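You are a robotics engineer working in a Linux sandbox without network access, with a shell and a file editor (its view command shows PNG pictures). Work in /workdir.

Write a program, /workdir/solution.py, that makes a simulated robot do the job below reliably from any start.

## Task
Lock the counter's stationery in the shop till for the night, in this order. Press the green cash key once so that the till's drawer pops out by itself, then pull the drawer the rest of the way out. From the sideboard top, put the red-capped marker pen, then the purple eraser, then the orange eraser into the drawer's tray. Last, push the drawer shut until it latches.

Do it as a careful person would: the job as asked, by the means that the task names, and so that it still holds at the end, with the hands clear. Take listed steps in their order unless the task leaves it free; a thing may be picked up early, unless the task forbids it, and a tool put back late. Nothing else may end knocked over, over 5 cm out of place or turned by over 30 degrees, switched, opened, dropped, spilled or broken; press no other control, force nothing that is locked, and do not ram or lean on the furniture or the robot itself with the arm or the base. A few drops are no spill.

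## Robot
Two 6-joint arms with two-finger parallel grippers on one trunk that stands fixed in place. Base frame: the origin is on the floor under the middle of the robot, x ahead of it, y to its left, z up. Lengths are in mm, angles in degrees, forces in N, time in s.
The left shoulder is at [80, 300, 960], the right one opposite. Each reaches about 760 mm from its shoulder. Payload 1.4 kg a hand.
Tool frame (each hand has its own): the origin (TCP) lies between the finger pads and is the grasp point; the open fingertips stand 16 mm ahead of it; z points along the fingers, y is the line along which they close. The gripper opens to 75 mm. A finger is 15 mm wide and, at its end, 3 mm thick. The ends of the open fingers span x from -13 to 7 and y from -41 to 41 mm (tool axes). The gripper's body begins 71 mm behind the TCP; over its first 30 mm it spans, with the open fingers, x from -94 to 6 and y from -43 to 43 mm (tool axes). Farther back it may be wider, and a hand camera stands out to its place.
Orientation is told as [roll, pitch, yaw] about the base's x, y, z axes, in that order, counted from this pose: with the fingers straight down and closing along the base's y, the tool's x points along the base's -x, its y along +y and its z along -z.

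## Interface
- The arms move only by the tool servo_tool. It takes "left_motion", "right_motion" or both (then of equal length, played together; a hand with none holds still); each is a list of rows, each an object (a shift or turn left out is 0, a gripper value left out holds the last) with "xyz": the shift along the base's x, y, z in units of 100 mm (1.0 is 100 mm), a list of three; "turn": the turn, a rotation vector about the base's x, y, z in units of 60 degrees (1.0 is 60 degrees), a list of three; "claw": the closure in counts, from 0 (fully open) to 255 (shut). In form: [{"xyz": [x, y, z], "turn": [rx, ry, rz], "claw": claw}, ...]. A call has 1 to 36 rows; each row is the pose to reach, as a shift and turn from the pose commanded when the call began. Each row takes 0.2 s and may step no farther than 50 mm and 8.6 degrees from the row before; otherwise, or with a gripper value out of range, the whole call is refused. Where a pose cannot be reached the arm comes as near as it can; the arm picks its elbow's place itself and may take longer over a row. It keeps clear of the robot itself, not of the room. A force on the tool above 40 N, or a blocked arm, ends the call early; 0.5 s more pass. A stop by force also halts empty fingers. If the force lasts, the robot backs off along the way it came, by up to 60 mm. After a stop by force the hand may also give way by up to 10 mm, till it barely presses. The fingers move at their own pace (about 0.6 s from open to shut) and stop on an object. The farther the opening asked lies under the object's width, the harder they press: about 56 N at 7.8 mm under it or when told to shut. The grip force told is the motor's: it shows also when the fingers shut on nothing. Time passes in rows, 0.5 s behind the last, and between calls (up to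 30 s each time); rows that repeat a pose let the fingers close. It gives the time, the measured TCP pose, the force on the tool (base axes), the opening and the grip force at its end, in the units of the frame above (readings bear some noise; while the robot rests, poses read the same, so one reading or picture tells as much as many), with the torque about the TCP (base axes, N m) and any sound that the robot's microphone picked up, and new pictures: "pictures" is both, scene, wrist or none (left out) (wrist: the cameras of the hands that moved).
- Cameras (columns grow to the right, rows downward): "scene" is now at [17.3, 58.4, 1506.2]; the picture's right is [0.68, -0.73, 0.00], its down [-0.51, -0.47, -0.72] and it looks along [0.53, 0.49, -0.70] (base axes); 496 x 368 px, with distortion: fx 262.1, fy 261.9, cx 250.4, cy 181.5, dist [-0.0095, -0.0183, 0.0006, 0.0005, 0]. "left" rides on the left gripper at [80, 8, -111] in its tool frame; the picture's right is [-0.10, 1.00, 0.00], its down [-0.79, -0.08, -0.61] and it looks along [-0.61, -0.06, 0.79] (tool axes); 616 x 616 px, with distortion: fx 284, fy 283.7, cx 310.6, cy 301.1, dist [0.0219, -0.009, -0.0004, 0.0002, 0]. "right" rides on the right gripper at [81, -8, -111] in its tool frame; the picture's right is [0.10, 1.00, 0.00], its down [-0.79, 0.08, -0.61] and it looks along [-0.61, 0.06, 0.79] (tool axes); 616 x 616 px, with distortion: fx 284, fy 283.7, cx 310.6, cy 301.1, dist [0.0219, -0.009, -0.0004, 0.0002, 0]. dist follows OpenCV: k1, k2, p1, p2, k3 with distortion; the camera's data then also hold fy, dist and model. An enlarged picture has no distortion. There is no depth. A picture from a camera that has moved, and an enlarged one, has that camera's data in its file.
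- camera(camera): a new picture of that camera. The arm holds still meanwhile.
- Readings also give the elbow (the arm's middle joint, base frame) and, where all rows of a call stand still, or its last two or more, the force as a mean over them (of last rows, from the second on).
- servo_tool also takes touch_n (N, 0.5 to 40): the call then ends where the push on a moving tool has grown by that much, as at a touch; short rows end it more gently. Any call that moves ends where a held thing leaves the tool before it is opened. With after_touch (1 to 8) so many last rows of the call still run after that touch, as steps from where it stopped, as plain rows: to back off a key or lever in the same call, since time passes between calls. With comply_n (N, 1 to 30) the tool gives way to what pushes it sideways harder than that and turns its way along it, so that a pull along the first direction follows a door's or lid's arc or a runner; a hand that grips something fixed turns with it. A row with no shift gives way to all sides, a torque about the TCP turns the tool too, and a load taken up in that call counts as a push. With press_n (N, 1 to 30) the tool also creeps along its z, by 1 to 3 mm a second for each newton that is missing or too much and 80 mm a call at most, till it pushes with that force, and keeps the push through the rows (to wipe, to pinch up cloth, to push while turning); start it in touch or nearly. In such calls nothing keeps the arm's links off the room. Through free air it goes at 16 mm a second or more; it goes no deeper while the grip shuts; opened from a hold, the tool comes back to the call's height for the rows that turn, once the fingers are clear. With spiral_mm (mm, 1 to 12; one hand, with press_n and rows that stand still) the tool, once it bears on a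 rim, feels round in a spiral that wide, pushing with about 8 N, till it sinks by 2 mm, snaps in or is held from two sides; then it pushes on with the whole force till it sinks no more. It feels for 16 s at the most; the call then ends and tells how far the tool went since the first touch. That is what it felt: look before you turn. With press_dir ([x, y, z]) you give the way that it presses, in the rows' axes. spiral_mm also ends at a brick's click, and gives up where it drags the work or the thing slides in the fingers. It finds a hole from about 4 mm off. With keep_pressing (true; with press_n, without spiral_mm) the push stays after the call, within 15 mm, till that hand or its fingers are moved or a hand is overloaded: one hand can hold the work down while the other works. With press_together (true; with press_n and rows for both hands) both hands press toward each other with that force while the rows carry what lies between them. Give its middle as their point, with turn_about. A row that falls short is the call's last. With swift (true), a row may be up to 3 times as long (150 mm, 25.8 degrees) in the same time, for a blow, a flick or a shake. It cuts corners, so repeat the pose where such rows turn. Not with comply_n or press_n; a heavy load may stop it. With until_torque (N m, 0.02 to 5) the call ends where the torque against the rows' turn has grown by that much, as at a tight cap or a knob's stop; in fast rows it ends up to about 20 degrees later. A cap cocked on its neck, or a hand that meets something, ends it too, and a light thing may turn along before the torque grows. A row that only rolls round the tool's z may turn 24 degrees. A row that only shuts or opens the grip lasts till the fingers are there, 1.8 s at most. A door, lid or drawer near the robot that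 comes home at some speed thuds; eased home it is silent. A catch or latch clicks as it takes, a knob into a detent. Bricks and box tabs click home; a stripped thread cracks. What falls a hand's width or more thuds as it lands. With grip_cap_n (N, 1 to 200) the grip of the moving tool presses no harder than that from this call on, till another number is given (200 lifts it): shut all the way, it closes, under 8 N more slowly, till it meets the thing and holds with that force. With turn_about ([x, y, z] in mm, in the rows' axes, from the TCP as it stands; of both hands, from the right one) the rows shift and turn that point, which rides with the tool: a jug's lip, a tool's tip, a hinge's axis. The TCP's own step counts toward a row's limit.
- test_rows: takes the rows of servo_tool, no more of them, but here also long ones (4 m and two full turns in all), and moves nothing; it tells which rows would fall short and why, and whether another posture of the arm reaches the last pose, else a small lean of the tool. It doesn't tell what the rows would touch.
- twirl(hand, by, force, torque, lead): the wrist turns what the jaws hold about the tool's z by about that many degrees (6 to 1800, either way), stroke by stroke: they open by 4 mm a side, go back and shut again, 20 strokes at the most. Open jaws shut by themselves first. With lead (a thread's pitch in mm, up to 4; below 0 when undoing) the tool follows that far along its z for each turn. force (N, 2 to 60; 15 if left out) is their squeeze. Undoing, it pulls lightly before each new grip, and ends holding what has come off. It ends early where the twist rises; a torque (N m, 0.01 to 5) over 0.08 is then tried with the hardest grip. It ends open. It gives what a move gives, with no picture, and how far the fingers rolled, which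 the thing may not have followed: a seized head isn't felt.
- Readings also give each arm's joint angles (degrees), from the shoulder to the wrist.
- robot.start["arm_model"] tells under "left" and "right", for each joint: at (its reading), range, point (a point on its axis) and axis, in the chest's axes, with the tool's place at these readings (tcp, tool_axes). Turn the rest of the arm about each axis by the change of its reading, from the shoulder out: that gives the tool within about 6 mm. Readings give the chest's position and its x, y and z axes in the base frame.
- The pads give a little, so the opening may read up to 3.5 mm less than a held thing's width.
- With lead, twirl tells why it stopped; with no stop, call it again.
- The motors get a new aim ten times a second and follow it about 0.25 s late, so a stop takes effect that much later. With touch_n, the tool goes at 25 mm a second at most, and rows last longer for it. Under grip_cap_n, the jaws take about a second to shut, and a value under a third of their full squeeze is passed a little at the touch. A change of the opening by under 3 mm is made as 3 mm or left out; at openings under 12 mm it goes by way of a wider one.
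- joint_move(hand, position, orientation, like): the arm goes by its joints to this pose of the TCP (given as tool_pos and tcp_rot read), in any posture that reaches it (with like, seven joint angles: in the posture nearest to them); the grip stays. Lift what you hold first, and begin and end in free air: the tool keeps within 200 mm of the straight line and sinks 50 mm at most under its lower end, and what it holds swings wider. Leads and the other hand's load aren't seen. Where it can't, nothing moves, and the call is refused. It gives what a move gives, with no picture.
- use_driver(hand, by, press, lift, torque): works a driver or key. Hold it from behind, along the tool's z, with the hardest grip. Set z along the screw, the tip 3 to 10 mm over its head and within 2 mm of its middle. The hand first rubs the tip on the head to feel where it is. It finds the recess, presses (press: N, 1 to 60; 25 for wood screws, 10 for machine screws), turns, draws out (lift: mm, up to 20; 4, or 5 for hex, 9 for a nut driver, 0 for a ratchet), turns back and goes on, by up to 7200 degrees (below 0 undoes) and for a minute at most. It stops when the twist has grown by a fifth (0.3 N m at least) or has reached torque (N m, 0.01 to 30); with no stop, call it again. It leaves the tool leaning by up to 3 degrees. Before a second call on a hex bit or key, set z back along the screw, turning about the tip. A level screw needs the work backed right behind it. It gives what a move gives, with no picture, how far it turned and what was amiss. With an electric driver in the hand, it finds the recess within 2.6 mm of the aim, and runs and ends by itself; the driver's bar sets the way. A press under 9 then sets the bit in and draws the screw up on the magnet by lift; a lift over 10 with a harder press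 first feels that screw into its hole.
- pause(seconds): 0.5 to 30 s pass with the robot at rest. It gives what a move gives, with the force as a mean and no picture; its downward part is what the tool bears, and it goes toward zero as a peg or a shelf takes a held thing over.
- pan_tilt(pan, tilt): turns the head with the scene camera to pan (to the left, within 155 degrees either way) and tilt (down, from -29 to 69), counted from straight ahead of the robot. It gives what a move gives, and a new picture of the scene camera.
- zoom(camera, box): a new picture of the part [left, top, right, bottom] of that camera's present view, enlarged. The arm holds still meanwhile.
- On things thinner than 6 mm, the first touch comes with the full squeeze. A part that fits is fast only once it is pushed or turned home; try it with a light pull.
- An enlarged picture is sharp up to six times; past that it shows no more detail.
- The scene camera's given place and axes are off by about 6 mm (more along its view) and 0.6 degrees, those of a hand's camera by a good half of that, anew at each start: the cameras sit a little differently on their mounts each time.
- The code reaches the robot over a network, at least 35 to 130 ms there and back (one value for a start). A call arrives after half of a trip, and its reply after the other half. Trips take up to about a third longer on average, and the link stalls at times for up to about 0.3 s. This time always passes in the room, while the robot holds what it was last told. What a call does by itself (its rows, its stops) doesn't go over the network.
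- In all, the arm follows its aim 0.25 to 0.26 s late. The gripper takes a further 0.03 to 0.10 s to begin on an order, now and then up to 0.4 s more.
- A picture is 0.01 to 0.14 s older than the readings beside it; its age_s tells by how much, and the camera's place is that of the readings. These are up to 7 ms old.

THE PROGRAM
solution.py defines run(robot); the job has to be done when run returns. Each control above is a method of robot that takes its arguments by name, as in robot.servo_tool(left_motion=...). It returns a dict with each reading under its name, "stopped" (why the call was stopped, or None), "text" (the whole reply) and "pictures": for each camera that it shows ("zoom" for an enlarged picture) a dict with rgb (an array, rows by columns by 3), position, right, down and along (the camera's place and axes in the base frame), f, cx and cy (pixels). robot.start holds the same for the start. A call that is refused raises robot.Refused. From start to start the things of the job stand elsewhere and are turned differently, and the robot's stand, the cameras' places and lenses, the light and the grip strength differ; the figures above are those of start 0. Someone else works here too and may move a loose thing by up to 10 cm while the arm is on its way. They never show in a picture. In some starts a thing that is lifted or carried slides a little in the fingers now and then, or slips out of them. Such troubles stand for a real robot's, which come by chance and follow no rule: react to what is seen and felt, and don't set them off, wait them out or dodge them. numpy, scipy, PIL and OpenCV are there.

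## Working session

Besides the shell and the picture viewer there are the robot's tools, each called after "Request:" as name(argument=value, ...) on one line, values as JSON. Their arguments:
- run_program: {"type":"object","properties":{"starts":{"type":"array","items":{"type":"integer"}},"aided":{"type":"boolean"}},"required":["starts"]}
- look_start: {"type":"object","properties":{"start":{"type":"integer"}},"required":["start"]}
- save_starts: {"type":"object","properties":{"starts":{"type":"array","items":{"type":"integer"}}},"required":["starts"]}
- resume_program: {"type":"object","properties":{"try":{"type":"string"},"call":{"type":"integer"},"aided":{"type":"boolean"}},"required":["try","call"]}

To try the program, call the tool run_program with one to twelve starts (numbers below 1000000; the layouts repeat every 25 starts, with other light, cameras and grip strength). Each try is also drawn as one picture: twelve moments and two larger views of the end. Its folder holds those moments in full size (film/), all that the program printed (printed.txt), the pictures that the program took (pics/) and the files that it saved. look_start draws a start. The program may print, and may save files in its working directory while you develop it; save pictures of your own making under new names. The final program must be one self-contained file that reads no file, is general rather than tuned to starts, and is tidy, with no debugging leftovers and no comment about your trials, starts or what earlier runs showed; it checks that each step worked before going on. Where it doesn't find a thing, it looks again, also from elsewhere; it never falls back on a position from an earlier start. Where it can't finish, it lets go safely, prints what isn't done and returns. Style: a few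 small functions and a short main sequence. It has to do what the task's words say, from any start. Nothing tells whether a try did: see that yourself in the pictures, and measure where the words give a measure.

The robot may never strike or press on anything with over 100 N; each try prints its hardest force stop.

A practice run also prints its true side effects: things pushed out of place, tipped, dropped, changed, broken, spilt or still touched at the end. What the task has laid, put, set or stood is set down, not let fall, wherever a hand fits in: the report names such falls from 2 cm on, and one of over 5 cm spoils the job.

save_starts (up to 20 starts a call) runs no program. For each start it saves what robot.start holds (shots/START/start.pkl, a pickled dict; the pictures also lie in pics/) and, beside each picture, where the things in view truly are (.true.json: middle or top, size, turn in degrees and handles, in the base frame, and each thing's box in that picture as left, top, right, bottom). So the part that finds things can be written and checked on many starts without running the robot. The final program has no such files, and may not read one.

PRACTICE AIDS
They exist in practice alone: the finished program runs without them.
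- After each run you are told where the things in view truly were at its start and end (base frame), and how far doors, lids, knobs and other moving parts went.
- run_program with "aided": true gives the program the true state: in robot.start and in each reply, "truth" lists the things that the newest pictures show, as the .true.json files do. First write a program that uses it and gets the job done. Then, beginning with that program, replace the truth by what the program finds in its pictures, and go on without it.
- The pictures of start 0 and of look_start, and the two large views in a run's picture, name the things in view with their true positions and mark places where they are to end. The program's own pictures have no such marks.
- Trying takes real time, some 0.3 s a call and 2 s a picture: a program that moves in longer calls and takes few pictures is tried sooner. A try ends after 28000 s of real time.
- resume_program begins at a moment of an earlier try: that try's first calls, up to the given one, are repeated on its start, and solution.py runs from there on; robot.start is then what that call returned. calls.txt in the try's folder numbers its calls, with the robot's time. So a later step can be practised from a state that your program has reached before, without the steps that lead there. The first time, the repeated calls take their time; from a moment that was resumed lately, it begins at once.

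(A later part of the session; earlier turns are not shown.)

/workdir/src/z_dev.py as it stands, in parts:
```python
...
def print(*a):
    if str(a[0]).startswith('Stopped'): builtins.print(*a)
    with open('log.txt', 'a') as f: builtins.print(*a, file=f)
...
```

Request:
resume_program(try="026_start1001", call=112)

```text
start 1001: the program ran to its end; ended at 161 s after 0 calls; force stops 0; side effects: none; picture: runs/029_start1001/film.png
truly, at the start (base frame, mm): cash till key middle [737.0, 197.0, 934.0], slid to -0.0 (shut 0.0, open 4.0); till drawer middle [669.0, 287.0, 832.0], slid to 0.0 (shut 0.0, open 150.0); marker pen middle [470.0, 463.0, 809.0], turned 137.0 degrees; till coin tray top [627.0, 245.0, 816.0], turned -45.0 degrees; eraser middle [421.0, 371.0, 806.0], turned 174.0 degrees; eraser middle [556.0, 482.0, 806.0], turned -166.0 degrees; twenty pence till key middle [578.0, 355.0, 934.0], slid to -0.0 (shut 0.0, open 4.0); coin middle [368.0, 495.0, 801.0], turned -45.0 degrees; fifty pence till key middle [618.0, 315.0, 934.0], slid to -0.0 (shut 0.0, open 4.0); one pound fifty till key middle [658.0, 276.0, 934.0], slid to -0.0 (shut 0.0, open 4.0); clear till key middle [697.0, 236.0, 934.0], slid to -0.0 (shut 0.0, open 4.0); shop till middle [707.0, 325.0, 902.0], turned -45.0 degrees; cash box lid middle [500.0, 670.0, 876.0], turned to -0.0 degrees (shut 0.0, open 105.0); cash box middle [502.0, 672.0, 826.0], turned -45.0 degrees; top sideboard drawer middle [334.0, 631.0, 630.0], slid to 0.0 (shut 0.0, open 308.0)
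truly, at the end (base frame, mm): cash till key middle [737.0, 197.0, 934.0], slid to -0.0 (shut 0.0, open 4.0); till drawer middle [566.0, 185.0, 832.0], slid to 144.4 (shut 0.0, open 150.0); marker pen middle [494.0, 149.0, 826.0], turned 123.0 degrees; till coin tray top [525.0, 143.0, 816.0], turned -45.0 degrees; eraser middle [502.0, 422.0, 806.0], turned -171.0 degrees; eraser middle [556.0, 482.0, 806.0], turned -166.0 degrees; coin middle [368.0, 495.0, 801.0], turned -45.0 degrees; twenty pence till key middle [578.0, 355.0, 934.0], slid to -0.0 (shut 0.0, open 4.0); fifty pence till key middle [618.0, 315.0, 934.0], slid to -0.0 (shut 0.0, open 4.0); one pound fifty till key middle [658.0, 276.0, 934.0], slid to -0.0 (shut 0.0, open 4.0); cash box lid middle [500.0, 670.0, 876.0], turned to -0.0 degrees (shut 0.0, open 105.0); cash box middle [502.0, 672.0, 826.0], turned -45.0 degrees; clear till key middle [697.0, 236.0, 934.0], slid to -0.0 (shut 0.0, open 4.0); shop till middle [707.0, 325.0, 902.0], turned -45.0 degrees; top sideboard drawer middle [334.0, 631.0, 630.0], slid to 0.0 (shut 0.0, open 308.0); shop till cord middle [781.0, 526.0, 818.0]
truly, parts that move: cash till key slides from 0 (shut) to 4 (open) mm: -0 at the start, -0 to 4 on the way, -0 at the end; till drawer slides from 0 (shut) to 150 (open) mm: 0 at the start, 0 to 150 on the way, 144.4 at the end; twenty pence till key slides from 0 (shut) to 4 (open) mm: -0 at the start, -0 to -0 on the way, -0 at the end; fifty pence till key slides from 0 (shut) to 4 (open) mm: -0 at the start, -0 to -0 on the way, -0 at the end; one pound fifty till key slides from 0 (shut) to 4 (open) mm: -0 at the start, -0 to -0 on the way, -0 at the end; clear till key slides from 0 (shut) to 4 (open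) mm: -0 at the start, -0 to -0 on the way, -0 at the end; cash box lid turns from 0 (shut) to 105 (open) degrees: -0 at the start, -0 to -0 on the way, -0 at the end; top sideboard drawer slides from 0 (shut) to 308 (open) mm: 0 at the start, 0 to 0 on the way, 0 at the end
None [405.2, 371.3, 870.2] 59.5 None
```

```bash
cd /workdir && cp tmp/final_solution.py solution.py && md5sum solution.py runs/028_start1024/solution.py runs/026_start1000/solution.py && cat $(ls -d runs/029* | tail -1)/printed.txt
```

```text
496754282d76485be2aaedd73196412d  solution.py
496754282d76485be2aaedd73196412d  runs/028_start1024/solution.py
496754282d76485be2aaedd73196412d  runs/026_start1000/solution.py
None [405.2, 371.3, 870.2] 59.5 None
```

```bash
cd /workdir && awk '$1>=96 && $1<=112 {printf "%s:%s:%s ", $1,$2,substr($4,1,1)}' runs/026_start1001/calls.txt; printf 'def run(robot):\n    print(robot.start["stopped"], robot.start["left_tool_pos"], robot.start["left_gripper_width"], robot.start.get("heard"))\n' > solution.py
```

```text
96:147.3:s 97:148.1:s 98:148.1:c 99:149.3:s 100:149.4:c 101:150.3:s 102:151.3:s 103:152.1:s 104:152.9:s 105:153.7:s 106:154.5:s 107:155.3:s 108:156.1:s 109:156.9:s 110:158.1:s 111:159.3:s 112:160.9:s 
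```

Request:
resume_program(try="026_start1001", call=109)

```text
start 1001: the program ran to its end; ended at 157 s after 0 calls; force stops 0; side effects: none; picture: runs/030_start1001/film.png
truly, at the start (base frame, mm): cash till key middle [737.0, 197.0, 934.0], slid to -0.0 (shut 0.0, open 4.0); till drawer middle [669.0, 287.0, 832.0], slid to 0.0 (shut 0.0, open 150.0); marker pen middle [470.0, 463.0, 809.0], turned 137.0 degrees; till coin tray top [627.0, 245.0, 816.0], turned -45.0 degrees; eraser middle [421.0, 371.0, 806.0], turned 174.0 degrees; eraser middle [556.0, 482.0, 806.0], turned -166.0 degrees; twenty pence till key middle [578.0, 355.0, 934.0], slid to -0.0 (shut 0.0, open 4.0); coin middle [368.0, 495.0, 801.0], turned -45.0 degrees; fifty pence till key middle [618.0, 315.0, 934.0], slid to -0.0 (shut 0.0, open 4.0); one pound fifty till key middle [658.0, 276.0, 934.0], slid to -0.0 (shut 0.0, open 4.0); clear till key middle [697.0, 236.0, 934.0], slid to -0.0 (shut 0.0, open 4.0); shop till middle [707.0, 325.0, 902.0], turned -45.0 degrees; cash box lid middle [500.0, 670.0, 876.0], turned to -0.0 degrees (shut 0.0, open 105.0); cash box middle [502.0, 672.0, 826.0], turned -45.0 degrees; top sideboard drawer middle [334.0, 631.0, 630.0], slid to 0.0 (shut 0.0, open 308.0)
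truly, at the end (base frame, mm): cash till key middle [737.0, 197.0, 934.0], slid to -0.0 (shut 0.0, open 4.0); till drawer middle [566.0, 185.0, 832.0], slid to 144.4 (shut 0.0, open 150.0); marker pen middle [494.0, 149.0, 826.0], turned 123.0 degrees; till coin tray top [525.0, 143.0, 816.0], turned -45.0 degrees; eraser middle [502.0, 422.0, 806.0], turned -171.0 degrees; eraser middle [556.0, 482.0, 806.0], turned -166.0 degrees; coin middle [368.0, 495.0, 801.0], turned -45.0 degrees; twenty pence till key middle [578.0, 355.0, 934.0], slid to -0.0 (shut 0.0, open 4.0); fifty pence till key middle [618.0, 315.0, 934.0], slid to -0.0 (shut 0.0, open 4.0); one pound fifty till key middle [658.0, 276.0, 934.0], slid to -0.0 (shut 0.0, open 4.0); cash box middle [502.0, 672.0, 826.0], turned -45.0 degrees; cash box lid middle [500.0, 670.0, 876.0], turned to -0.0 degrees (shut 0.0, open 105.0); top sideboard drawer middle [334.0, 631.0, 630.0], slid to 0.0 (shut 0.0, open 308.0); clear till key middle [697.0, 236.0, 934.0], slid to -0.0 (shut 0.0, open 4.0); shop till middle [707.0, 325.0, 902.0], turned -45.0 degrees; shop till cord middle [781.0, 526.0, 818.0]
truly, parts that move: cash till key slides from 0 (shut) to 4 (open) mm: -0 at the start, -0 to 4 on the way, -0 at the end; till drawer slides from 0 (shut) to 150 (open) mm: 0 at the start, 0 to 150 on the way, 144.4 at the end; twenty pence till key slides from 0 (shut) to 4 (open) mm: -0 at the start, -0 to -0 on the way, -0 at the end; fifty pence till key slides from 0 (shut) to 4 (open) mm: -0 at the start, -0 to -0 on the way, -0 at the end; one pound fifty till key slides from 0 (shut) to 4 (open) mm: -0 at the start, -0 to -0 on the way, -0 at the end; clear till key slides from 0 (shut) to 4 (open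) mm: -0 at the start, -0 to -0 on the way, -0 at the end; cash box lid turns from 0 (shut) to 105 (open) degrees: -0 at the start, -0 to -0 on the way, -0 at the end; top sideboard drawer slides from 0 (shut) to 308 (open) mm: 0 at the start, 0 to 0 on the way, 0 at the end
None [414.3, 371.7, 822.5] 59.5 None
```

```bash
cd /workdir && cp tmp/final_solution.py solution.py && md5sum solution.py runs/028_start1024/solution.py && cat $(ls -d runs/03* | tail -1)/printed.txt; python3 -c "import runpy; print('run' in runpy.run_path('/workdir/solution.py'))"
```

```text
496754282d76485be2aaedd73196412d  solution.py
496754282d76485be2aaedd73196412d  runs/028_start1024/solution.py
None [414.3, 371.7, 822.5] 59.5 None
True
```

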